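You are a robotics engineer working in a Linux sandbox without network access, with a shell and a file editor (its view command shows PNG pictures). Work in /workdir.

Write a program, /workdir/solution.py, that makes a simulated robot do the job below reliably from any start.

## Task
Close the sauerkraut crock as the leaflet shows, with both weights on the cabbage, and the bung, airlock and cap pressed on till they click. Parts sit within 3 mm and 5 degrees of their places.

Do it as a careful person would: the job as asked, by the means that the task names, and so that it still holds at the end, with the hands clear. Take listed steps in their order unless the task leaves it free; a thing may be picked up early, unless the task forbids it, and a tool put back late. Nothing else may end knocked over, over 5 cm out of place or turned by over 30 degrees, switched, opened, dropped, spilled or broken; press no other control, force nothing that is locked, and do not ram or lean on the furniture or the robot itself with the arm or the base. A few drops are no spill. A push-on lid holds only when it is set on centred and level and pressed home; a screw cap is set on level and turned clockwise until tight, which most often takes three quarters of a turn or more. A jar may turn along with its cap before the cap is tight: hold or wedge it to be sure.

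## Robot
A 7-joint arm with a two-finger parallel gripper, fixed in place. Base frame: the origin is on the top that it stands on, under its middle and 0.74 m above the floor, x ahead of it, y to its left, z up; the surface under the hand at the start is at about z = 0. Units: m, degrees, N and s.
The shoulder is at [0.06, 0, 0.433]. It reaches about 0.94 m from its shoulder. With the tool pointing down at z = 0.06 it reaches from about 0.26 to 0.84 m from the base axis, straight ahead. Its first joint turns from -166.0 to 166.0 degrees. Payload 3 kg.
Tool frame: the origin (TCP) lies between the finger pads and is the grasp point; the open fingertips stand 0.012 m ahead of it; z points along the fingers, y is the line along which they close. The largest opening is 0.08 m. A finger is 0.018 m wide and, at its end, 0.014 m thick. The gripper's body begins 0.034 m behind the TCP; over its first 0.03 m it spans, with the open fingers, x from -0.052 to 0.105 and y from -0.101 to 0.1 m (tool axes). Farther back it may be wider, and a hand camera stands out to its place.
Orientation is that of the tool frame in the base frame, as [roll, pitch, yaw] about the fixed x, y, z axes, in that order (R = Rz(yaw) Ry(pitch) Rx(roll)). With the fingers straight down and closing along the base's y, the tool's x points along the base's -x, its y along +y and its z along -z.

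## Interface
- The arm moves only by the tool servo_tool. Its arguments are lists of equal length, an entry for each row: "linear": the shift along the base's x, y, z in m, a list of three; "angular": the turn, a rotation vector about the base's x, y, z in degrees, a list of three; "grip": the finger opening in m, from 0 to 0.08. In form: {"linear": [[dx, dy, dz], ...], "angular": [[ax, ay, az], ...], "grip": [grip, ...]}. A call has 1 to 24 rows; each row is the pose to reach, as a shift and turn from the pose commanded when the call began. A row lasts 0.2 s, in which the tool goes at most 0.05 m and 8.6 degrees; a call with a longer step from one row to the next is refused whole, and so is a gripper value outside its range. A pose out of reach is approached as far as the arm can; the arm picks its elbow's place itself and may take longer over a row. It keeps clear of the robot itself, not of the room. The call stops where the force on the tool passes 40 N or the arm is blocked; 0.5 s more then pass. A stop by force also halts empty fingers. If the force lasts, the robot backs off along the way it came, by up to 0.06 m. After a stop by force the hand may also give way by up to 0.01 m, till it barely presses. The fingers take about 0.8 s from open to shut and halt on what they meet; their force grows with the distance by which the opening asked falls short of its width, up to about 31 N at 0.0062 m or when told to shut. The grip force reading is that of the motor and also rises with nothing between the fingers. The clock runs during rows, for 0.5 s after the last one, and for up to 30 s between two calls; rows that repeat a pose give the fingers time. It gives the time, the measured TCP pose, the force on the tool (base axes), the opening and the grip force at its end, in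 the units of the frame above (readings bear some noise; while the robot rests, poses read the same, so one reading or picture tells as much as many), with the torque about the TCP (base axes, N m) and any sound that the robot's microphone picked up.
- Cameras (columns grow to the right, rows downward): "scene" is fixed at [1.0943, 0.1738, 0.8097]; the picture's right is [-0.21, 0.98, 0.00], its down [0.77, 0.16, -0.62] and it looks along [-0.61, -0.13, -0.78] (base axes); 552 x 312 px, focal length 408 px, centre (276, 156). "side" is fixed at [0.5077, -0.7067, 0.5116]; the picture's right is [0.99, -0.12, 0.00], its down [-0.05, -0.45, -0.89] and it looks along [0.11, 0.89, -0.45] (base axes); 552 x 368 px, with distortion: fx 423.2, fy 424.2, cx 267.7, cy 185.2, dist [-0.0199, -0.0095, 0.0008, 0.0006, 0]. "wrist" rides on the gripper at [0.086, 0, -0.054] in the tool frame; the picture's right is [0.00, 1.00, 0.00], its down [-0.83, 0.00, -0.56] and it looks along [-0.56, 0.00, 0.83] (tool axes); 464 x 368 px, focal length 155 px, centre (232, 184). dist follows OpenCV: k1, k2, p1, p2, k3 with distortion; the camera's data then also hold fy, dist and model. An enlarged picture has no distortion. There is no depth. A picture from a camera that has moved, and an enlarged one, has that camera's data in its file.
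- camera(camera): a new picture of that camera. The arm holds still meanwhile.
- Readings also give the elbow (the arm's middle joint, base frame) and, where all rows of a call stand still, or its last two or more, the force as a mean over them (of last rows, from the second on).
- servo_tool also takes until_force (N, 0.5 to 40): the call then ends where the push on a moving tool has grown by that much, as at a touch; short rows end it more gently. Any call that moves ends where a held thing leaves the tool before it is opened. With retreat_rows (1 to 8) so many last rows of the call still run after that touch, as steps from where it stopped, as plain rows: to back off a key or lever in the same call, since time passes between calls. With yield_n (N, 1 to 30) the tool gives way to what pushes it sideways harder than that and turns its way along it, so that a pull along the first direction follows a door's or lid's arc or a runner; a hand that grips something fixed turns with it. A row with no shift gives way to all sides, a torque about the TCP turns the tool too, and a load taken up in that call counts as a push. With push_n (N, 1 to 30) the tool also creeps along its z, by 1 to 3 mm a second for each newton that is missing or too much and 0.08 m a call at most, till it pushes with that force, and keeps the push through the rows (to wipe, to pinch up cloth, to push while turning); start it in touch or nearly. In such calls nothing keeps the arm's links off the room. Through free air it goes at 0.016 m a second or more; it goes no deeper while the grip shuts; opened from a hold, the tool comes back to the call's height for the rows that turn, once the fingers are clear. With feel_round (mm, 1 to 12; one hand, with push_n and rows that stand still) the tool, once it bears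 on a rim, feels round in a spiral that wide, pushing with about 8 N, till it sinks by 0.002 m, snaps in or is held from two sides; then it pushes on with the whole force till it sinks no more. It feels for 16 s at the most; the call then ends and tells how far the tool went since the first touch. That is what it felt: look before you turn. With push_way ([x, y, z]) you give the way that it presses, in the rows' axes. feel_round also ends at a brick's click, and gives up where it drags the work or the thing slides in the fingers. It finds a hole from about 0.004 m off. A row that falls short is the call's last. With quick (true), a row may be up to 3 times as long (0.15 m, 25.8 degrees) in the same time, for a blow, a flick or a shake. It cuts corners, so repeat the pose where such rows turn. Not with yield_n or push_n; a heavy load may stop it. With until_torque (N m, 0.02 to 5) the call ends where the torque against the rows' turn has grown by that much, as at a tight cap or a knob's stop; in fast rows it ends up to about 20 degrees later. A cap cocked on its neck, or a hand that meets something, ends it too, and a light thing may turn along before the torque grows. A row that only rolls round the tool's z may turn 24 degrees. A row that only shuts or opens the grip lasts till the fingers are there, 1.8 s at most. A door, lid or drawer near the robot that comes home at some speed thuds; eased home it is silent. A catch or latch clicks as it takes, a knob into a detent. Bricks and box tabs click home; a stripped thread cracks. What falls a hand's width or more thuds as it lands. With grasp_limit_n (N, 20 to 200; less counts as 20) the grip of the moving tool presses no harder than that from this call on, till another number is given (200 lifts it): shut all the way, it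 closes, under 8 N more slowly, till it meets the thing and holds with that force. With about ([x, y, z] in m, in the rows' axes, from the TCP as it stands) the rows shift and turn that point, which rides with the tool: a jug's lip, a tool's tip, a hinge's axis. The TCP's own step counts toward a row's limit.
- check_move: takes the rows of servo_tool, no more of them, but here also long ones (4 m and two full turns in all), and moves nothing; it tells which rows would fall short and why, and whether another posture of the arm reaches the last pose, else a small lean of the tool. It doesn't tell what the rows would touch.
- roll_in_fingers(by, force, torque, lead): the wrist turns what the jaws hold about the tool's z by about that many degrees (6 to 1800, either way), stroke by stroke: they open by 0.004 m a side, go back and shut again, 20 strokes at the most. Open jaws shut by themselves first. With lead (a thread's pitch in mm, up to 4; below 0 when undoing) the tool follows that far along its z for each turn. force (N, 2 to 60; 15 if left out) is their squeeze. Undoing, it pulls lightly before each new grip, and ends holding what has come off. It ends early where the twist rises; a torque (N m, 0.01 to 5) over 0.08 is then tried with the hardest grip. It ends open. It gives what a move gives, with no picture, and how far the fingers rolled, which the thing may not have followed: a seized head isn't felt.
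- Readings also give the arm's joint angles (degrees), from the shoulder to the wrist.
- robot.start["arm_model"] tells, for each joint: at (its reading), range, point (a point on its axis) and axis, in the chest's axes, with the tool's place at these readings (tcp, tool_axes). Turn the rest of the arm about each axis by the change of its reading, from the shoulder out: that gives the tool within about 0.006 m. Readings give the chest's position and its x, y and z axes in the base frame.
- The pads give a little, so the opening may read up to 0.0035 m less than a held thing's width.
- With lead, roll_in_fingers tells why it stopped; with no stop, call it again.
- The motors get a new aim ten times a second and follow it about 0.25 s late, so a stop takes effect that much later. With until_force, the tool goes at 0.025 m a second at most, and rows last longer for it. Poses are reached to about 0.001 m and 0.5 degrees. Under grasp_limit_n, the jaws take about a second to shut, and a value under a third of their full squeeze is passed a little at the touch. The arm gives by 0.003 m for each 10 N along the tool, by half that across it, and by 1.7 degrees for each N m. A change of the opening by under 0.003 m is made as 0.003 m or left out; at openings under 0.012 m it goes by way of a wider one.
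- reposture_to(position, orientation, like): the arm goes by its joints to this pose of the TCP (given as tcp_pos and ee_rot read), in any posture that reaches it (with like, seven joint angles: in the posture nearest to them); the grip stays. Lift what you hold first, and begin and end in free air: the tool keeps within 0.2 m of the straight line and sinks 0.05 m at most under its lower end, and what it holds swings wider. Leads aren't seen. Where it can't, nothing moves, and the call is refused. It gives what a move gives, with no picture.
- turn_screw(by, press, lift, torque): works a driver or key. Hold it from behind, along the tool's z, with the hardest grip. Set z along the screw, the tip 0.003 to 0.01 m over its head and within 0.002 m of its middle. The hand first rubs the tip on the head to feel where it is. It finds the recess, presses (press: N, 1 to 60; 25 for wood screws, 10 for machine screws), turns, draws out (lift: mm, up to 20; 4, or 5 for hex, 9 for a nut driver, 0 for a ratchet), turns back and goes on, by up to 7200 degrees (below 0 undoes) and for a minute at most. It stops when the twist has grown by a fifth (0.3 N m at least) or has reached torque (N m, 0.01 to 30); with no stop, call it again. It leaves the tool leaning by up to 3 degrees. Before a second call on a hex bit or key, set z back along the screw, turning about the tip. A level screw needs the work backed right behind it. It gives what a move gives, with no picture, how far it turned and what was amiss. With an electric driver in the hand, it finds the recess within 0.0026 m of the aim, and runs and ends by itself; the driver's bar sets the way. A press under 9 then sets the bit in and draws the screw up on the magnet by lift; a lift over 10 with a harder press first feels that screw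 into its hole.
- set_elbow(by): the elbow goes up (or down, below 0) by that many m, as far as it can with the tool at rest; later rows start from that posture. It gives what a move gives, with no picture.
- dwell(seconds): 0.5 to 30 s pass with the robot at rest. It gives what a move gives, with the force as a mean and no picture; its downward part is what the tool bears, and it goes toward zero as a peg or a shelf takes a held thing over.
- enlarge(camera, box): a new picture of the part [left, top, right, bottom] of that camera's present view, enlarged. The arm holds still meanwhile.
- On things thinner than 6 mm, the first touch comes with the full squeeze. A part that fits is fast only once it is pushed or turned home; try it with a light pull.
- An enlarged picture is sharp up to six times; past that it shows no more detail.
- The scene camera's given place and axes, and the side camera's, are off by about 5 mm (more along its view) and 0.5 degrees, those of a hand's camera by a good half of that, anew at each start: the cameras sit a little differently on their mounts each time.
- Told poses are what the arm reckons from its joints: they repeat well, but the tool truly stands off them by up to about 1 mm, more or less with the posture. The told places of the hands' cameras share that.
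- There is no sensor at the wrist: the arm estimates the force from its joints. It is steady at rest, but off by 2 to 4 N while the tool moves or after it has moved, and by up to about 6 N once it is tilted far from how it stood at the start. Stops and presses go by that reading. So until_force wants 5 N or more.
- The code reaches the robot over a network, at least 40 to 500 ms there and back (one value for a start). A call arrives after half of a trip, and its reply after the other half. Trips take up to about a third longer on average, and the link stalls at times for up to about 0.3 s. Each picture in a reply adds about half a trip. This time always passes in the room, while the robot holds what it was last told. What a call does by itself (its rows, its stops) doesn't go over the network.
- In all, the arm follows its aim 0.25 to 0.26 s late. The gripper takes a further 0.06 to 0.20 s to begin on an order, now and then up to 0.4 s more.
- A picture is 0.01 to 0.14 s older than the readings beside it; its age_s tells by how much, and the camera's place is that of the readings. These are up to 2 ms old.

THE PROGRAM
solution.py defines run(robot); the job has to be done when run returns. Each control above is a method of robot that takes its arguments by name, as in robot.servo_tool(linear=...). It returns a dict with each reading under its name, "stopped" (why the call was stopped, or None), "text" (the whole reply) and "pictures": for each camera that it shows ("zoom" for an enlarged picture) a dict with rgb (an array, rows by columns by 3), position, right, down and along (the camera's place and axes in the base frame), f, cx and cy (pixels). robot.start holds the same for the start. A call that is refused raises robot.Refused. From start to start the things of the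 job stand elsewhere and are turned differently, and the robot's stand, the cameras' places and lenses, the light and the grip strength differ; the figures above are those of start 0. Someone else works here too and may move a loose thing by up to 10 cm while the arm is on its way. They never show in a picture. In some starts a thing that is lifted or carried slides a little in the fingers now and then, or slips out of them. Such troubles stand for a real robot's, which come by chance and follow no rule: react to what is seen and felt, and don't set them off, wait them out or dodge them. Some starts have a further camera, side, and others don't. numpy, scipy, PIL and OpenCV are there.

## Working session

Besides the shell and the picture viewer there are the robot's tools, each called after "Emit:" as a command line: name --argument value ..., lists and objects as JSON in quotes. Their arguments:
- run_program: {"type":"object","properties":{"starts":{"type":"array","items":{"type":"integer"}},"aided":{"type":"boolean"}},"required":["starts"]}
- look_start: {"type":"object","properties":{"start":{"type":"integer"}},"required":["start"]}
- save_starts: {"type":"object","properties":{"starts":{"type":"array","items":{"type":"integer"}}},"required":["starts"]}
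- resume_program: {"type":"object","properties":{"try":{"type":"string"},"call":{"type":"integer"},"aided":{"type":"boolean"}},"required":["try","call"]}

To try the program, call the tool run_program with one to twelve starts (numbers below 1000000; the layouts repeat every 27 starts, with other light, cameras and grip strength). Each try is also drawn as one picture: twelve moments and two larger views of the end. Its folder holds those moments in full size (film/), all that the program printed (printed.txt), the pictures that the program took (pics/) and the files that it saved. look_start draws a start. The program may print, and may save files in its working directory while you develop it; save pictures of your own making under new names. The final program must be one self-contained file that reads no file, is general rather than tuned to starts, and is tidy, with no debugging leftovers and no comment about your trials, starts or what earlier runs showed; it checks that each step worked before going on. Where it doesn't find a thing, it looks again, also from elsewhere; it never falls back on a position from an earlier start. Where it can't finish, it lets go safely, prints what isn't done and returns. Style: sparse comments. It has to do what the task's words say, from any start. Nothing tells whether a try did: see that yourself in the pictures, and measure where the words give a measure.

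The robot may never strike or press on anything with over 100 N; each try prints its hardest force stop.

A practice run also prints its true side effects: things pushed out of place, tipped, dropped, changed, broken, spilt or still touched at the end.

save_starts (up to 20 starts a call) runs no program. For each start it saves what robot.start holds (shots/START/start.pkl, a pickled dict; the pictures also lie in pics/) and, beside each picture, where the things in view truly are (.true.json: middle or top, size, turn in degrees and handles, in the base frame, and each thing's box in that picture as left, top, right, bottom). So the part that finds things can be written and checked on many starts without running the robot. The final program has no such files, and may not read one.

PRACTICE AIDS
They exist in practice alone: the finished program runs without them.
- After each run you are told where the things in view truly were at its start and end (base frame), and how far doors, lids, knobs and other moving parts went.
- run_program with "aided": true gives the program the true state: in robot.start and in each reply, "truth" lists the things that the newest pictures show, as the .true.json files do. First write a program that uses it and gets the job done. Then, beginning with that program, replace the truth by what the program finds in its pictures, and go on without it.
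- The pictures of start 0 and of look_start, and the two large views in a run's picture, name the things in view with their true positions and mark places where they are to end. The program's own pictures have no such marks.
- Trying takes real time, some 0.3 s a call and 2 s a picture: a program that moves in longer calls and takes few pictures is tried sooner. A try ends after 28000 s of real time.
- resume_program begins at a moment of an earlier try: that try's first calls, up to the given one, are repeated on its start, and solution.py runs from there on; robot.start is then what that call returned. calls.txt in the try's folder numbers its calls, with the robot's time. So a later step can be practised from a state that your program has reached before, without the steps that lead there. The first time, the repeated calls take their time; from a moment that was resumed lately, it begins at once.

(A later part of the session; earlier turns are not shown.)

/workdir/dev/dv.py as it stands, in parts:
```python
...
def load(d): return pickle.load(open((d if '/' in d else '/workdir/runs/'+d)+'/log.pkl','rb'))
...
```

```bash
cd /workdir && cat src/b_vision.py src/c_arm.py
```

```text
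MOUNT = frame((.0862, 0, -.0544)) @ turn(Y, -34.23) @ turn(Z, 90)
WRIST_SIZE, WRIST_FOCAL = np.array([464, 368]), 155


def sample(image, uv):
    flat = np.asarray(uv, np.float32).reshape(-1, 2)
    padded = np.resize(flat, (-(-len(flat) // 1024), 1024, 2))
    values = cv2.remap(image, padded, None, cv2.INTER_LINEAR, borderMode=cv2.BORDER_REPLICATE)
    return values.reshape(-1, *image.shape[2:])[:len(flat)].reshape(uv.shape[:-1] + image.shape[2:])


class View:
    """A picture with its camera; hand is the gripper as it stood, which hides part of the picture."""

    def __init__(self, rgb, camera, focal, middle, hand=None):
        self.rgb, self.camera, self.focal, self.middle, self.hand = rgb, camera, focal, np.array(middle), hand
        self.size = np.array(rgb.shape[1::-1])
        self.lab = cv2.GaussianBlur(cv2.cvtColor(rgb.astype(np.float32) / 255, cv2.COLOR_RGB2Lab), (0, 0), .8)
        self.gx, self.gy = (cv2.Scharr(self.lab, -1, *d) / 32 for d in ((1, 0), (0, 1)))
        power = (self.gx ** 2 + self.gy ** 2).sum(2)
        self.faint = .5 + 2.5 * np.sqrt(np.percentile(power[power > 0], 25))
        self.maps = {}

    @property
    def eye(self):
        return self.camera[:3, 3]

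    def project(self, p):
        v = (p - self.eye) @ self.camera[:3, :3]
        return self.focal * v[..., :2] / np.maximum(v[..., 2:], 1e-3) + self.middle

    def on_level(self, uv, height):
        ray = np.c_[(uv - self.middle) / self.focal, np.ones(len(uv))] @ self.camera[:3, :3].T
        return self.eye + ray * (height - self.eye[2]) / np.minimum(ray[:, 2:], -1e-3)

    def contains(self, uv, border=2):
        return ((uv > border) & (uv < self.size - 1 - border)).all(-1)

    def rays(self, p):
        return p[:, None] + (self.eye - p)[:, None] * np.geomspace(.008, .97, 44)[:, None]

    def sees(self, p, others=()):
        seen = self.contains(self.project(p))
        if seen.any():
            gap = clearance([t for t in (*others, self.hand) if t], self.rays(p[seen]), 2 * MM)
            seen[seen] = gap[:, 8:].min(1) > .8 * MM
        return seen

    def outline(self, thing, others=()):
        """The thing's edges that this picture shows: points, directions and weights."""
        p, way, weight = thing.shape.edges(apply(inv(thing.pose), self.eye)[0])
        p, way = apply(thing.pose, p), way @ thing.pose[:3, :3].T
        seen = self.sees(p, others)
        covered = thing.distance(self.rays(p), MM).min(1) < -.35 * MM
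        if thing.shape.clear:
            weight = np.where(covered & (weight > 0), .3, 1) * weight
        else:
            seen &= ~covered
        return p[seen], way[seen], weight[seen]

    def across(self, p, way):
        uv = self.project(p)
        return uv, unit(self.project(p + 1e-4 * way) - uv) @ [[0, -1], [1, 0]]

    def directions(self, blur):
        """Edge direction at each pixel as a doubled angle, about equally strong for all clear edges."""
        if blur not in self.maps:
            xx, yy, xy = ((a * b).sum(2) for a, b in ((self.gx, self.gx), (self.gy, self.gy), (self.gx, self.gy)))
            size = np.sqrt(xx + yy) + 1e-6
            crest = (size / cv2.dilate(size, np.ones((5, 5), np.uint8))) ** 4
            field = np.dstack([xx - yy, 2 * xy]) * (crest / (size ** 2 + self.faint ** 2))[..., None]
            self.maps[blur] = cv2.GaussianBlur(field.astype(np.float32), (0, 0), blur) * np.hypot(blur, .8) * 1.1
        return self.maps[blur]

    def agreement(self, p, way, blur):
        uv, n = self.across(p, way)
        doubled = np.stack([n[..., 0] ** 2 - n[..., 1] ** 2, 2 * n[..., 0] * n[..., 1]], -1)
        return np.clip((sample(self.directions(blur), uv) * doubled).sum(-1), -.2, 1) * self.contains(uv)

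    def match(self, p, way, weight, reach):
        """For each point the offset (px) to the best edge across it, that edge's clarity, and the normal."""
        uv, n = self.across(p, way)
        t = np.arange(-2 * reach - 1, 2 * reach + 1.01, .5)
        line = uv[:, None] + t[:, None] * n[:, None]
        gx, gy = sample(self.gx, line), sample(self.gy, line)
        nx, ny = n[:, 0, None, None], n[:, 1, None, None]
        size = np.linalg.norm(gx * nx + gy * ny, axis=2) - .7 * np.linalg.norm(gx * ny - gy * nx, axis=2)
        thin = weight < 0
        if thin.any():
            half = 1.2 + .4 * MM * self.focal / np.linalg.norm(p[0] - self.eye)
            left, mid, right = (sample(self.lab, line[thin] + s * half * n[thin, None])[..., 0] for s in (-1, 0, 1))
            size[thin] = .5 * (left + right - 2 * mid) - .3 * np.abs(left - right)
        a, b, c = size[:, :-2], size[:, 1:-1], size[:, 2:]
        clarity = np.where((b >= a) & (b > c) & (b > 0), b ** 2 / (b ** 2 + self.faint ** 2), 0)
        best = np.arange(len(p)), np.argmax(clarity * b.clip(0) ** .3 * np.exp(-.5 * (t[1:-1] / reach) ** 2), 1)
        shift = .25 * (c - a)[best] / np.maximum((2 * b - a - c)[best], 1e-6)
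        return t[1:-1][best[1]] + shift.clip(-.25, .25), clarity[best], n

    def slopes(self, p, n, centre):
        """How far each point moves across its edge (px) for a twist about centre."""
        v = (p - self.eye) @ self.camera[:3, :3]
        g = np.c_[n, -(n * v[:, :2]).sum(1) / v[:, 2]] * self.focal / v[:, 2:] @ self.camera[:3, :3].T
        return np.c_[g, np.cross(p - centre, g)]

    def overhead(self, point, span, cell):
        """The picture as a camera in the same place would show it when looking straight down."""
        focal, count = (self.eye[2] - point[2]) / cell, int(span / cell)
        middle = count / 2 - (point - self.eye)[:2] * (1, -1) / cell
        flat = np.stack(np.meshgrid(np.arange(count), np.arange(count)), -1)
        rays = np.dstack([(flat - middle) / focal * (1, -1), -np.ones((count, count))])
        uv = self.project(self.eye + rays)
        shrink = max(.3, .45 * self.focal / focal)
        rgb = sample(cv2.GaussianBlur(self.rgb, (0, 0), shrink), uv)
        view = View(rgb, frame(self.eye) @ turn(X, 180), focal, middle, self.hand)
        view.valid = self.contains(uv)
        view.gx[~view.valid] = view.gy[~view.valid] = 0
        view.faint = max(view.faint, .8 * self.faint)
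        return view


def doubt(shift, turning, axes=np.eye(4)):
    """Spread of a pose (mm and degrees along and about the given axes) as a matrix on twists."""
    return np.kron(np.eye(2), axes[:3, :3]) * np.r_[np.ones(3) * shift * MM, np.radians(np.ones(3) * turning)]


def scatter(thing, views, spread, others):
    """Moves the thing within the spread to where its outline agrees best with the pictures."""
    rng = np.random.default_rng(0)
    scale = 1.
    for blur in (7, 4, 4, 2, 2):
        draws = rng.normal(size=(400, 6)) * scale
        draws[0] = 0
        moves = twisted(np.eye(4), draws @ spread.T, thing.centre)
        merit = -.002 * (draws ** 2).sum(1)
        for view in views:
            p, way, weight = (a[::2] for a in view.outline(thing, others))
            if len(p):
                fits = view.agreement(apply(moves, p), way @ moves[:, :3, :3].transpose(0, 2, 1), blur)
                merit = merit + fits @ np.abs(weight) / np.abs(weight).sum()
        thing = thing.at(moves[np.argmax(merit)] @ thing.pose)
        scale *= .55
    return thing


def fit(thing, views, spread, others=(), wide=False):
    """Lays the thing's outline on the pictures' edges; spread says how far its pose may be off."""
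    prior, firmness = thing, np.linalg.inv(spread @ spread.T)
    if wide:
        thing = scatter(thing, views, spread, others)
    for reach in (4, 3, 2, 1.5, 1):
        centre, rows = thing.centre, []
        for view in views:
            p, way, weight = view.outline(thing, others)
            if len(p):
                offset, clarity, n = view.match(p, way, weight, reach)
                rows.append(np.c_[view.slopes(p, n, centre), offset, clarity * np.abs(weight)])
        if not rows:
            break
        J, offset, trust = np.split(np.vstack(rows), (6, 7), 1)
        drift = np.r_[centre - prior.centre, Rot.from_matrix((thing.pose @ inv(prior.pose))[:3, :3]).as_rotvec()]
        twist = np.zeros((6, 1))
        for _ in range(4):
            w = .15 * trust / (1 + ((offset - J @ twist) / (.5 * reach)) ** 2) ** 2
            twist = np.linalg.solve(J.T @ (w * J) + firmness, J.T @ (w * offset) - firmness @ drift[:, None])
        thing = thing.at(twisted(thing.pose, twist[:, 0], centre))
    thing.support = [support(thing, view, others) for view in views]
    thing.merit = np.mean(thing.support)
    return thing


def support(thing, view, others=()):
    """The share of the thing's outline that lies on edges of the picture."""
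    p, way, weight = view.outline(thing, others)
    if len(p) < 8:
        return 0.
    offset, clarity, _ = view.match(p, way, weight, 1)
    return (clarity * np.exp(-.5 * (offset / 1.2) ** 2)) @ np.abs(weight) / (np.abs(weight).sum() + 3)


class Arm:
    """Kinematics from the robot's own arm model, for many postures at once."""
    SEEDS = np.radians([[0, 20, 0, 110, 0, 60, 0], [-30, 30, 40, 110, -50, 70, 0], [30, 30, -40, 110, 50, 70, 0],
                        [-20, 30, 20, 110, 80, 70, 0], [20, 30, -20, 110, -80, 70, 0]])
    RADII = np.array([75] * 2 + [70] * 4 + [55] * 4 + [60, 48, 55, 52]) * MM

    def __init__(self, start):
        model, chest = start["arm_model"], np.array(start["chest position"])
        self.at, self.axis, self.point = np.radians(model["at"]), unit(model["axis"]), model["point"] + chest
        self.low, self.high = np.radians(model["range"]).T
        self.tool = frame(model["tcp"] + chest, Rot.from_matrix(np.transpose(model["tool_axes"])).as_matrix())
        self.foot = self.point[0] * (1, 1, 0)

    def forward(self, q):
        """Tool poses, and a point and the direction of each joint's axis."""
        T, points, axes = frame(np.zeros((len(q), 3))), [], []
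        for i, (point, axis) in enumerate(zip(self.point, self.axis)):
            points.append(T[:, :3, :3] @ point + T[:, :3, 3])
            axes.append(T[:, :3, :3] @ axis)
            T = T @ twisted(np.eye(4), np.outer(q[:, i] - self.at[i], np.r_[0, 0, 0, axis]), point)
        return T @ self.tool, np.stack(points, 1), np.stack(axes, 1)

    def balls(self, q):
        """Tool poses and the centres of balls that cover the links."""
        T, points, axes = self.forward(q)
        shoulder, elbow, wrist = points[:, 1], points[:, 3], points[:, 5]
        centres = [shoulder + f * (elbow - shoulder) for f in (.6, 1)]
        centres += [elbow + f * (wrist - elbow) for f in (.2, .4, .6, .8)]
        centres += [wrist + s * axes[:, 5] - back * axes[:, 4] for s in (-.075, .075) for back in (0, .09)]
        centres += [wrist] + [T[:, :3, 3] - back * T[:, :3, 2] for back in (.15, .2, .25)]
        return T, np.stack(centres, 1)

    def strain(self, q):
        """How awkward the postures are, and the slope of that."""
        low, high = np.maximum(0, .4 - (q - self.low)), np.maximum(0, .4 - (self.high - q))
        w = np.array([0, 0, .5, 0, .15, 0, 0])
        return (w * q ** 2 + 15 * (low ** 2 + high ** 2)).sum(-1), 2 * w * q + 30 * (high - low)

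    def solve(self, goals, q, relax=False):
        """Postures for the goals, starting from q; with relax they also drift to less awkward ones."""
        q, steps = np.array(q), 40 if relax else 16
        for k in range(steps):
            T, points, axes = self.forward(q)
            swing = Rot.from_matrix(goals[:, :3, :3] @ T[:, :3, :3].transpose(0, 2, 1)).as_rotvec()
            error = np.c_[goals[:, :3, 3] - T[:, :3, 3], .25 * swing]
            J = np.concatenate([np.cross(axes, T[:, None, :3, 3] - points), .25 * axes], 2)
            drift = -.08 * self.strain(q)[1] * (relax and k < steps - 8)
            rest = error - np.einsum("nij,ni->nj", J, drift)
            A = J.transpose(0, 2, 1) @ J + (1e-4 + .05 * (error ** 2).sum(1))[:, None, None] * np.eye(6)
            step = drift + (J @ np.linalg.solve(A, rest[..., None]))[..., 0]
            q += step / np.maximum(1, np.abs(step).max(1, keepdims=True) / .4)
            wraps = relax and k < 12
            if wraps:
                middle = (self.low[6] + self.high[6]) / 2
                q[:, 6] = (q[:, 6] - middle + np.pi) % (2 * np.pi) - np.pi + middle
            q[:, :7 - wraps] = np.clip(q, self.low + .03, self.high - .03)[:, :7 - wraps]
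        return q, np.linalg.norm(error, axis=1) < .5 * MM

    def postures(self, goals, things):
        """For each goal the least awkward posture that keeps the links clear, and its strain (inf if none)."""
        q, many = np.tile(self.SEEDS, (len(goals), 1)), np.repeat(goals, len(self.SEEDS), 0)
        q[:, 0] += np.radians(azimuth(many[:, :3, 3] - self.foot))
        q, reached = self.solve(many, q, relax=True)
        room = self.link_room(self.balls(q)[1], things)
        cost = np.where(reached & (room > 8 * MM), self.strain(q)[0] + 20 * (.03 - room), np.inf)
        best = cost.reshape(len(goals), -1).argmin(1) + len(self.SEEDS) * np.arange(len(goals))
        return q[best], cost[best]

    def link_room(self, centres, things):
        things = [t for t in things if t.kind != "stand"]
        return np.minimum((np.minimum(clearance(things, centres, .11), centres[..., 2]) - self.RADII).min(-1), .03)


def skin(solids, step):
    """Points on the surfaces of convex solids."""
    points = []
    for solid in solids:
        for a, b, c in solid.corners[ConvexHull(solid.corners).simplices]:
            n = int(max(np.linalg.norm(b - a), np.linalg.norm(c - a), np.linalg.norm(c - b)) / step) + 2
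            points += [a + (i * (b - a) + j * (c - a)) / n for i in range(n + 1) for j in range(n + 1 - i)]
    points = np.vstack([s.corners for s in solids] + [points])
    return points[np.unique(np.round(points / step), axis=0, return_index=True)[1]]


PALM_SKIN = np.vstack([skin(PALM, 14 * MM)] + [s.corners for s in PALM])
FINGER_SKIN = np.vstack([skin(fingers(0), 5 * MM)] + [s.corners for s in fingers(0)])
FINGER_SIDE = np.where(FINGER_SKIN[:, 1:2] < 0, -Y, Y)


def gap(points, tools, things, cutoff=.03):
    """Least distance from these tool-frame points to the things and the table, for each tool pose."""
    p = apply(tools, points)
    if not p.size:
        return np.zeros(p.shape[:-2])
    low, high = p.reshape(-1, 3).min(0) - cutoff, p.reshape(-1, 3).max(0) + cutoff
    spans = [apply(t.pose, t.shape.corners) for t in things]
    near = [t for t, c in zip(things, spans) if (c.min(0) < high).all() and (c.max(0) > low).all()]
    return np.minimum(clearance(near, p, cutoff), p[..., 2]).min(-1)


def finger_room(tools, opening, things, cutoff=.03):
    return gap(FINGER_SKIN + FINGER_SIDE * opening / 2, tools, things, cutoff)


def hand_room(tools, opening, things, held=None):
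    points = PALM_SKIN if held is None else np.vstack([PALM_SKIN, apply(held.pose, held.shape.corners)])
    return np.minimum(gap(points, tools, things), finger_room(tools, opening, things))


def facing(yaw, pitch=0):
    """Tool pointing down with its camera toward yaw, then pitched so that the camera rises."""
    return turn(Z, yaw) @ turn(X, 180) @ turn(Y, pitch)


def route(arm, start, goal, room):
    """Postures to pass through so that straight joint moves stay clear; room(tools) gives the hand's clearance."""
    ends = np.array([start, goal])
    tools = arm.forward(ends)[0]
    stops = []
    for q, tool in zip(ends, tools):
        out = unit((tool[:3, 3] - arm.foot) * (1, 1, 0))
        shifts = [up * Z + by * out for up in (.05, .12, .22, .34) for by in (0, -up / 2, up / 2)]
        raised, reached = arm.solve(frame(shifts) @ tool, np.tile(q, (len(shifts), 1)))
        high = np.r_[np.radians([azimuth(out), 0, 0, 95, 0, 85]), q[6]]
        stops.append([None, *raised[reached], high])
    ways = [np.array([q for q in (start, a, b, goal) if q is not None]) for a, b in itertools.product(*stops)]
    ways.sort(key=lambda w: (np.abs(np.diff(w, axis=0)) @ (1, 1, .7, 1, .4, .4, .2)).sum() + .15 * len(w))
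    tightest = room(ends)
    legs = {}

    def slack(a, b):
        key = a.tobytes() + b.tobytes()
        if key not in legs:
            q = np.linspace(a, b, 3 + int(np.abs(b - a).max() / .05))
            away = np.linalg.norm(arm.forward(q)[0][:, None, :3, 3] - tools[:, :3, 3], axis=2)
            legs[key] = (room(q) - np.minimum(.022, (.7 * tightest - MM + .2 * away).min(1))).min()
        return legs[key]

    return next((way[1:] for way in ways if all(slack(a, b) > 0 for a, b in zip(way, way[1:]))), None)
```

```bash
cd /workdir && cat src/d_robot.py dev/dv.py dev/hooks.py dev/calrun.py dev/fing.py dev/lm.py
```

```text
class Trouble(Exception):
    """A step did not go as expected; look again and retry."""


class Body:
    """The robot's motions and pictures, with what it knows to be around it."""

    def __init__(self, robot):
        self.robot, self.arm = robot, Arm(robot.start)
        self.things = [Thing("stand")]
        self.held = None
        self.grip = .08
        self.lens = np.eye(4)
        self.clicks = 0
        self.note(robot.start)

    def note(self, reply):
        self.reply = reply
        self.tool = frame(reply["tcp_pos"], Rot.from_euler("xyz", reply["ee_rot"], degrees=True).as_matrix())
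        self.joints, self.opening = np.radians(reply["joint angles"]), reply["gripper_width"]
        heard = " ".join(line for line in reply["text"].splitlines() if line.startswith("heard"))
        self.clicks += "snap" in heard or "click" in heard
        return reply

    def besides(self, *things):
        return [t for t in self.things if not any(t is other for other in things)]

    def slide(self, goal, step=.03, **options):
        """Straight to the tool pose; tells whether the call was stopped on the way."""
        shift = goal[:3, 3] - self.tool[:3, 3]
        swing = Rot.from_matrix(goal[:3, :3] @ self.tool[:3, :3].T).as_rotvec(degrees=True)
        count = int(max(np.linalg.norm(shift) / step, np.linalg.norm(swing) / 6)) + 1
        for done in range(0, count, 24):
            share = np.arange(1, min(24, count - done) + 1)[:, None] / count
            self.note(self.robot.servo_tool(linear=(share * shift).tolist(), angular=(share * swing).tolist(),
                                            grip=[self.grip] * len(share), **options))
            if self.reply["stopped"]:
                return True
        return False

    def shift(self, by, step=.03, **options):
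        return self.slide(frame(by) @ self.tool, step, **options)

    def set_grip(self, opening, **options):
        self.grip = float(np.clip(opening, 0, .08))
        self.note(self.robot.servo_tool(linear=[[0, 0, 0]], angular=[[0, 0, 0]], grip=[self.grip], **options))

    def room(self, q):
        tools, balls = self.arm.balls(q)
        return np.minimum(hand_room(tools, self.opening, self.things, self.held), self.arm.link_room(balls, self.things))

    def travel(self, goal):
        """By the joints to that posture, round whatever is in the way."""
        way = route(self.arm, self.joints, goal, self.room)
        if way is None:
            raise Trouble("no clear way for the arm")
        for stop in way:
            for q in np.linspace(self.joints, stop, 2 + int(np.abs((stop - self.joints) * (1, 1, 1, 1, 1, 1, .4)).max() / .9))[1:]:
                tool = self.arm.forward(q[None])[0][0]
                try:
                    self.note(self.robot.reposture_to(
                        position=tool[:3, 3].tolist(), like=np.degrees(q).tolist(),
                        orientation=Rot.from_matrix(tool[:3, :3]).as_euler("xyz", degrees=True).tolist()))
                except self.robot.Refused as refusal:
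                    raise Trouble(f"move refused: {refusal}")
                if self.reply["stopped"]:
                    raise Trouble(self.reply["stopped"])

    def view_of(self, picture, wrist=True):
        axes = Rot.from_matrix(np.array([picture["right"], picture["down"], picture["along"]]).T).as_matrix()
        camera, hand = frame(picture["position"], axes), None
        if wrist:
            self.tool = camera @ inv(MOUNT)
            camera, hand = self.tool @ self.lens @ MOUNT, self.hand(self.tool)
        return View(picture["rgb"], camera, picture["f"], (picture["cx"] - .5, picture["cy"] - .5), hand)

    def hand(self, tool):
        return Thing("hand", tool, Shape(PALM[:1] + fingers(self.opening)))

    def photo(self, points=None, margin=0.):
        """A wrist picture, enlarged to show these points with that margin round them."""
        if points is not None:
            v = apply(inv(self.tool @ self.lens @ MOUNT), np.atleast_2d(points))
            depth = np.maximum(v[:, 2:], .02)
            uv, pad = WRIST_FOCAL * v[:, :2] / depth + WRIST_SIZE / 2, WRIST_FOCAL * margin / depth
            low, high = (uv - pad).min(0), (uv + pad).max(0)
            half = max(((high - low) / WRIST_SIZE).max(), 1 / 5.5) * WRIST_SIZE / 2
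            if half[0] < .47 * WRIST_SIZE[0]:
                middle = np.clip((low + high) / 2, half, WRIST_SIZE - half)
                box = np.round(np.r_[middle - half, middle + half]).astype(int).tolist()
                return self.view_of(self.robot.enlarge(camera="wrist", box=box)["pictures"]["zoom"])
        return self.view_of(self.robot.camera(camera="wrist")["pictures"]["wrist"])

    def picture_of(self, thing, margin=.012):
        return self.photo(apply(thing.pose, thing.shape.corners), margin)

    def face(self, point, distance, slant=0, toward=None, subject=None):
        """Brings the camera to look at the point from about that distance, slant degrees from overhead."""
        options = np.array([(yaw, tip, far) for yaw in range(0, 360, 20) for tip in (-30, -15, 0, 15, 30)
                            for far in (1, 1.3)])
        tools = facing(options[:, 0], 34.23 - slant - options[:, 1])
        cameras = tools @ MOUNT
        tools[:, :3, 3] = point - cameras[:, :3, 2] * distance * options[:, 2:] - cameras[:, :3, 3]
        cost = np.abs(options[:, 1]) / 12 + 4 * (options[:, 2] - 1)
        eyes = (tools @ MOUNT)[:, :3, 3]
        if toward is not None:
            cost += angle((eyes - point) * (1, 1, 0), toward * (1, 1, 0)) / 25
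        blocked = clearance(self.besides(subject), np.linspace(point + .012 * Z, eyes, 40)[3:], .012).min(0)
        cost += 3 * (.012 - blocked.clip(0)) / .012
        free = hand_room(tools, self.opening, self.things, self.held) > .025
        if not free.any():
            raise Trouble("no place to look from")
        q, strain = self.arm.postures(tools[free], self.things)
        cost = cost[free] + .5 * strain + .25 * np.abs(q - self.joints).sum(1)
        if not np.isfinite(cost.min()):
            raise Trouble("no place to look from")
        self.travel(q[np.argmin(cost)])
import sys,glob,pickle,time,os
sys.path.insert(0,'/workdir')
exec(''.join(open(f).read() for f in sorted(glob.glob('/workdir/src/[a-z]_*.py'))))
from mont import mont
np.set_printoptions(precision=2,suppress=True,linewidth=170)
def load(d): return pickle.load(open((d if '/' in d else '/workdir/runs/'+d)+'/log.pkl','rb'))
def mkview(l,corr=np.eye(4),off=-.5):
    p=l['pic']; cam=frame(p['position'],Rot.from_matrix(np.array([p['right'],p['down'],p['along']]).T).as_matrix())
    hand=None
    if l['cam']=='wrist':
        hand=Thing('hand',cam@inv(MOUNT),Shape(PALM[:1]+fingers(l['last']['gripper_width']))); cam=cam@corr
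    return View(p['rgb'],cam,p['f'],(p['cx']+off,p['cy']+off),hand)
def draw(view,things,others=(),s=2,crop=None):
    im=cv2.resize(view.rgb,None,fx=s,fy=s,interpolation=cv2.INTER_CUBIC); U=[]
    for t in things:
        p,way,w=view.outline(t,[o for o in others if o is not t])
        if not len(p): continue
        off,cl,n=view.match(p,way,w,1); uv=view.project(p); U.append(uv)
        for u,o,c,ww in zip(uv,off,cl,w):
            cv2.circle(im,tuple(np.round(((u+.5)*s-.5)*8).astype(int)),9 if abs(ww)>.5 else 5,(0,255,0) if c>.4 and abs(o)<1.2 else (255,0,255),-1,cv2.LINE_AA,3)
    if crop and U:
        U=np.vstack(U)*s; c=(U.min(0)+U.max(0))/2; h=np.ptp(U,axis=0).max()/2*1.15+6
        im=cv2.warpAffine(im,np.array([[1,0,h-c[0]],[0,1,h-c[1]]])*crop/(2*h),(crop,crop),flags=cv2.INTER_AREA)
    return im
def desc(t): return '%s c%s az%.1f tilt%.1f yaw%.1f m%s'%(t.kind,np.round(t.centre*1000,1),azimuth(t.axis),angle(t.axis,Z),azimuth(t.pose[:3,0]),np.round(getattr(t,'support',[0]),2))
def placed(kind,centre,R=np.eye(4)):
    return Thing(kind,frame(centre)@R@frame(-SHAPES[kind].centre))


# ---- development wrapper ----
import pickle, time
LOG = []
KIND = {'airlock bell':'bell','airlock dust cap':'cap','clear airlock':'airlock','crock leaflet':'leaflet','half moon weight':'weight','rubber bung':'bung','sauerkraut crock':'crock','wooden crock cover':'cover','airlock board':'small board','crock lid board':'large board'}
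class Spy:
    def __init__(s, r): s.r = r; s.start = r.start; s.Refused = r.Refused; s.last = {k: v for k, v in r.start.items() if k != 'pictures'}; s.tag = ''; s.n = 0
    def __getattr__(s, name):
        def call(**kw):
            s.n += 1
            out = getattr(s.r, name)(**kw)
            if name in ('camera', 'enlarge'):
                LOG.append(dict(tag=s.tag, n=s.n, cam=kw['camera'], pic=list(out['pictures'].values())[0], last=s.last, truth=out.get('truth')))
            elif 'tcp_pos' in out:
                s.last = {k: v for k, v in out.items() if k != 'pictures'}
            return out
        return call
def run(robot):
    robot=Spy(robot); b=Body(robot)
    b.shift(Z*(.45-b.tool[2,3]))
    b.face(b.arm.foot+.48*heading(45),.62)
    T={}
    for t in robot.camera(camera='wrist')['truth']+robot.start['truth']: T[KIND[t['name']]]=t
    for k in ('leaflet','crock'):
        t=T[k]; b.things.append(Thing(k,frame(np.array(t['centre'])*(1,1,0))@turn(Z,t['yaw'])))
    b.things.append(Thing('x',np.eye(4),Shape([block((-2000,2000),(-2000,2000),(-10,30))])))
    robot.tag='fing'
    for w in (0,.04,.08):
        b.set_grip(w); b.photo([apply(b.tool,np.array([0,s*(w/2+.01),0]))[0] for s in (-1,1)],.02)
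    for k,r in TARGETS:
        robot.tag=k; P=np.array(T[k]['centre'])+(k=='crock')*.05*Z
        for az,sl in [(None,0),(0,50),(90,35),(180,50),(270,35)]:
            try: b.face(P,r,sl,None if az is None else heading(az),subject=b.things[2] if k=='crock' else None)
            except Trouble as e: print(k,az,e); continue
            b.photo(P,np.max(T[k]['size'])/2+.015)
    pickle.dump(LOG+[dict(tag='truth',truth=T)],open('log.pkl','wb'))
TARGETS=[('cover',.2),('weight',.2),('crock',.22),('airlock',.17),('bell',.16),('bung',.16),('cap',.16)]
from dv import *
from scipy.optimize import least_squares
# finger model: lines, fitted over many starts together with each start's camera error
def lines(par,h):
    xs,zt,zb,xf,yo,ys=par[:6]; out=[]
    for s in (-1,1):
        y=lambda v:s*(h+v)
        out+=[[(xs-.6,y(1),zt),(xs-.6,y(8),zt)],[(xf,y(1),zb),(xf,y(7),zb)],[(xs,y(yo),zb+1),(xs,y(yo),zt-3)],[(xs-2,y(ys),zb),(xf+2,y(ys),zb)]]
    return np.array(out)*MM
def pts(par,h):
    L=lines(par,h); f=np.linspace(0,1,8)[:,None,None]
    return (L[:,0]+f*(L[:,1]-L[:,0])).reshape(-1,3),np.tile(unit(L[:,1]-L[:,0]),(8,1))
runs=sorted(glob.glob('/workdir/runs/00[45]_*')); data=[]
par=np.array([8.8,10.5,-7,-8.8,9.3,8.2]); cams=np.zeros((len(runs),6))
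for d in runs:
    L=load(d); data.append([(mkview(l),l['last']['gripper_width']*500) for l in L if l['tag'] in('fing0','fing30','fingL','fingR')])
def moved(c,v,p): return apply(v.hand.pose@twisted(np.eye(4),c*np.r_[[MM]*3,[np.pi/180]*3],MOUNT[:3,3]),p)
for k,D in enumerate(data):
    best=None
    for c in itertools.product(np.arange(-5,5.1,1),np.arange(-5,5.1,1),(-3,0,3)):
        c=np.r_[np.array([.52,0,.85])*c[0]+Y*c[1]+np.array([.85,0,-.52])*c[2],0,0,0]; m=0
        for v,h in D[:2]:
            p,w=pts(par,h); m+=v.agreement(moved(c,v,p),w@v.hand.pose[:3,:3].T,4).sum()
        if best is None or m>best[0]: best=(m,c)
    cams[k]=best[1]
for reach in (6,4,2,1.5):
    obs=[]
    for k,D in enumerate(data):
        for v,h in D:
            p,w=pts(par,h); P=moved(cams[k],v,p); uv=v.project(P); o,cl,n=v.match(P,w@v.hand.pose[:3,:3].T,np.ones(len(p)),reach)
            obs.append((k,v,h,uv+o[:,None]*n,n,cl*v.contains(uv)))
    def res(x):
        r=[((v.project(moved(x[6+6*k:12+6*k],v,pts(x,h)[0]))-u)*n).sum(1)*cl*.5 for k,v,h,u,n,cl in obs]
        return np.concatenate(r+[(x[6:].reshape(-1,6)/[2,2,2,.25,.25,.25]).ravel()*.5,[(x[0]+x[3])*20]])
    s=least_squares(res,np.r_[par,cams.ravel()],loss='soft_l1',f_scale=.5,max_nfev=6); par=s.x[:6]; cams=s.x[6:].reshape(-1,6); print(par,np.median(np.abs(s.fun)))
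for d,c in zip(runs,cams): print(d[-12:],c)
print(cams.mean(0),cams.std(0))
r=s.fun[:len(obs)*64].reshape(-1,4,8,8)*2; print(r.mean((0,2)))
import sys,pickle
sys.path.insert(0,'/workdir')
from mont import mont
L=pickle.load(open(sys.argv[1]+'/log.pkl','rb'))
mont([L[int(i)]['pic']['rgb'] for i in sys.argv[5:]],sys.argv[2],int(sys.argv[3]),float(sys.argv[4]))
```

```bash
cd /workdir && cat mont.py tab.py && python3 - <<'E'
import sys; sys.path.insert(0,'dev')
from dv import *
for r in ('007_start6','007_start3'):
    L=load(r); print(r,[(i,l['tag']) for i,l in enumerate(L)])
    for k,t in L[-1]['truth'].items(): print(k,t)
E
python3 dev/lm.py runs/007_start6 pics/m.png 5 0.65 $(seq 3 37)
```

```text
import sys
from PIL import Image, ImageDraw
def mont(files,out,cols=2,scale=1.0,label=True):
    ims=[Image.open(f).convert('RGB') if isinstance(f,str) else Image.fromarray(f) for f in files]
    ims=[i.resize((int(i.width*scale),int(i.height*scale)),Image.LANCZOS) for i in ims]
    w=max(i.width for i in ims);h=max(i.height for i in ims)
    rows=(len(ims)+cols-1)//cols
    M=Image.new('RGB',(w*cols,h*rows))
    for k,i in enumerate(ims):
        M.paste(i,((k%cols)*w,(k//cols)*h))
        if label and isinstance(files[k],str): ImageDraw.Draw(M).text(((k%cols)*w+3,(k//cols)*h+3),files[k][-36:],fill=(255,255,0))
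    M.save(out)
if __name__=='__main__':
    mont(sys.argv[4:],sys.argv[1],int(sys.argv[2]),float(sys.argv[3]))
import json,glob,pickle,sys,os
import numpy as np
short={'airlock bell':'bell','airlock dust cap':'cap','clear airlock':'lock','crock leaflet':'leaf','half moon weight':'w','rubber bung':'bung','sauerkraut crock':'crock','wooden crock cover':'cover','airlock board':'ab','crock lid board':'lb'}
for s in ([int(a) for a in sys.argv[1:]] or sorted(int(x) for x in os.listdir('shots'))):
    th={}
    st=pickle.load(open(f'shots/{s}/start.pkl','rb'))
    for f in glob.glob(f'shots/{s}/pics/*.true.json'):
        for t in json.load(open(f))['things']:
            th[(t['name'],tuple(t['centre']))]=t
    print('==',s,'side' in st['pictures'],st['tcp_pos'],st['ee_rot'],st['pictures']['scene']['position'])
    print('  '+'; '.join('%s %d,%d,%d y%d t%d'%(short.get(t['name'],t['name']),*[round(1000*c) for c in t['centre']],t['yaw'],t['tilt']) for t in (th[k] for k in sorted(th))))
007_start6 [(0, ''), (1, 'fing'), (2, 'fing'), (3, 'fing'), (4, 'cover'), (5, 'cover'), (6, 'cover'), (7, 'cover'), (8, 'cover'), (9, 'weight'), (10, 'weight'), (11, 'weight'), (12, 'weight'), (13, 'weight'), (14, 'crock'), (15, 'crock'), (16, 'crock'), (17, 'crock'), (18, 'crock'), (19, 'airlock'), (20, 'airlock'), (21, 'airlock'), (22, 'airlock'), (23, 'airlock'), (24, 'bell'), (25, 'bell'), (26, 'bell'), (27, 'bell'), (28, 'bell'), (29, 'bung'), (30, 'bung'), (31, 'bung'), (32, 'bung'), (33, 'bung'), (34, 'cap'), (35, 'cap'), (36, 'cap'), (37, 'cap'), (38, 'cap'), (39, 'truth')]
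crock {'name': 'sauerkraut crock', 'centre': [0.395, 0.38, 0.058], 'size': [0.178, 0.152, 0.115], 'yaw': 12.0, 'tilt': 0, 'foot_top_z': [0.0, 0.115]}
weight {'name': 'half moon weight', 'centre': [0.235, 0.546, 0.024], 'size': [0.06, 0.124, 0.031], 'yaw': -94.0, 'tilt': 0, 'foot_top_z': [0.008, 0.039]}
cover {'name': 'wooden crock cover', 'centre': [0.386, 0.582, 0.025], 'size': [0.152, 0.152, 0.033], 'yaw': -94.0, 'tilt': 0, 'foot_top_z': [0.008, 0.041]}
bell {'name': 'airlock bell', 'centre': [0.314, 0.211, 0.029], 'size': [0.023, 0.022, 0.042], 'yaw': 57.0, 'tilt': 0, 'foot_top_z': [0.008, 0.05]}
bung {'name': 'rubber bung', 'centre': [0.26, 0.23, 0.022], 'size': [0.031, 0.031, 0.028], 'yaw': -90.0, 'tilt': 0, 'foot_top_z': [0.008, 0.036]}
airlock {'name': 'clear airlock', 'centre': [0.414, 0.214, 0.019], 'size': [0.038, 0.038, 0.088], 'yaw': 1.0, 'tilt': 90, 'foot_top_z': [-0.005, 0.043]}
cap {'name': 'airlock dust cap', 'centre': [0.265, 0.138, 0.014], 'size': [0.046, 0.046, 0.011], 'yaw': -42.0, 'tilt': 0, 'foot_top_z': [0.008, 0.019]}
small board {'name': 'airlock board', 'centre': [0.3, 0.195, 0.014], 'size': [0.14, 0.16, 0.028], 'yaw': -90.0, 'tilt': 0, 'foot_top_z': [0.0, 0.028]}
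leaflet {'name': 'crock leaflet', 'centre': [0.615, 0.455, 0.133], 'size': [0.42, 0.193, 0.265], 'yaw': -89.0, 'tilt': 0, 'foot_top_z': [0.0, 0.265]}
007_start3 [(0, ''), (1, 'fing'), (2, 'fing'), (3, 'fing'), (4, 'cover'), (5, 'cover'), (6, 'cover'), (7, 'cover'), (8, 'weight'), (9, 'weight'), (10, 'weight'), (11, 'weight'), (12, 'weight'), (13, 'crock'), (14, 'crock'), (15, 'crock'), (16, 'crock'), (17, 'crock'), (18, 'airlock'), (19, 'airlock'), (20, 'airlock'), (21, 'airlock'), (22, 'airlock'), (23, 'bell'), (24, 'bell'), (25, 'bell'), (26, 'bell'), (27, 'bell'), (28, 'bung'), (29, 'bung'), (30, 'bung'), (31, 'bung'), (32, 'bung'), (33, 'cap'), (34, 'cap'), (35, 'cap'), (36, 'cap'), (37, 'cap'), (38, 'truth')]
crock {'name': 'sauerkraut crock', 'centre': [0.485, 0.073, 0.058], 'size': [0.178, 0.152, 0.115], 'yaw': -34.0, 'tilt': 0, 'foot_top_z': [0.0, 0.115]}
weight {'name': 'half moon weight', 'centre': [0.429, -0.08, 0.024], 'size': [0.06, 0.124, 0.031], 'yaw': 45.0, 'tilt': 0, 'foot_top_z': [0.008, 0.039]}
cover {'name': 'wooden crock cover', 'centre': [0.291, -0.008, 0.025], 'size': [0.152, 0.152, 0.033], 'yaw': 45.0, 'tilt': 0, 'foot_top_z': [0.008, 0.041]}
bell {'name': 'airlock bell', 'centre': [0.543, 0.277, 0.011], 'size': [0.023, 0.022, 0.042], 'yaw': 35.0, 'tilt': 90, 'foot_top_z': [0.0, 0.022]}
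bung {'name': 'rubber bung', 'centre': [0.643, 0.163, 0.022], 'size': [0.031, 0.031, 0.028], 'yaw': 45.0, 'tilt': 0, 'foot_top_z': [0.008, 0.036]}
airlock {'name': 'clear airlock', 'centre': [0.536, 0.149, 0.019], 'size': [0.038, 0.038, 0.088], 'yaw': -129.0, 'tilt': 90, 'foot_top_z': [-0.005, 0.043]}
cap {'name': 'airlock dust cap', 'centre': [0.679, 0.233, 0.014], 'size': [0.046, 0.046, 0.011], 'yaw': 172.0, 'tilt': 0, 'foot_top_z': [0.008, 0.019]}
large board {'name': 'crock lid board', 'centre': [0.339, -0.057, 0.004], 'size': [0.17, 0.3, 0.008], 'yaw': 45.0, 'tilt': 0, 'foot_top_z': [0.0, 0.008]}
leaflet {'name': 'crock leaflet', 'centre': [0.286, 0.289, 0.133], 'size': [0.42, 0.193, 0.265], 'yaw': 49.0, 'tilt': 0, 'foot_top_z': [0.0, 0.265]}
small board {'name': 'airlock board', 'centre': [0.64, 0.216, 0.014], 'size': [0.14, 0.16, 0.028], 'yaw': 45.0, 'tilt': 0, 'foot_top_z': [0.0, 0.028]}
```

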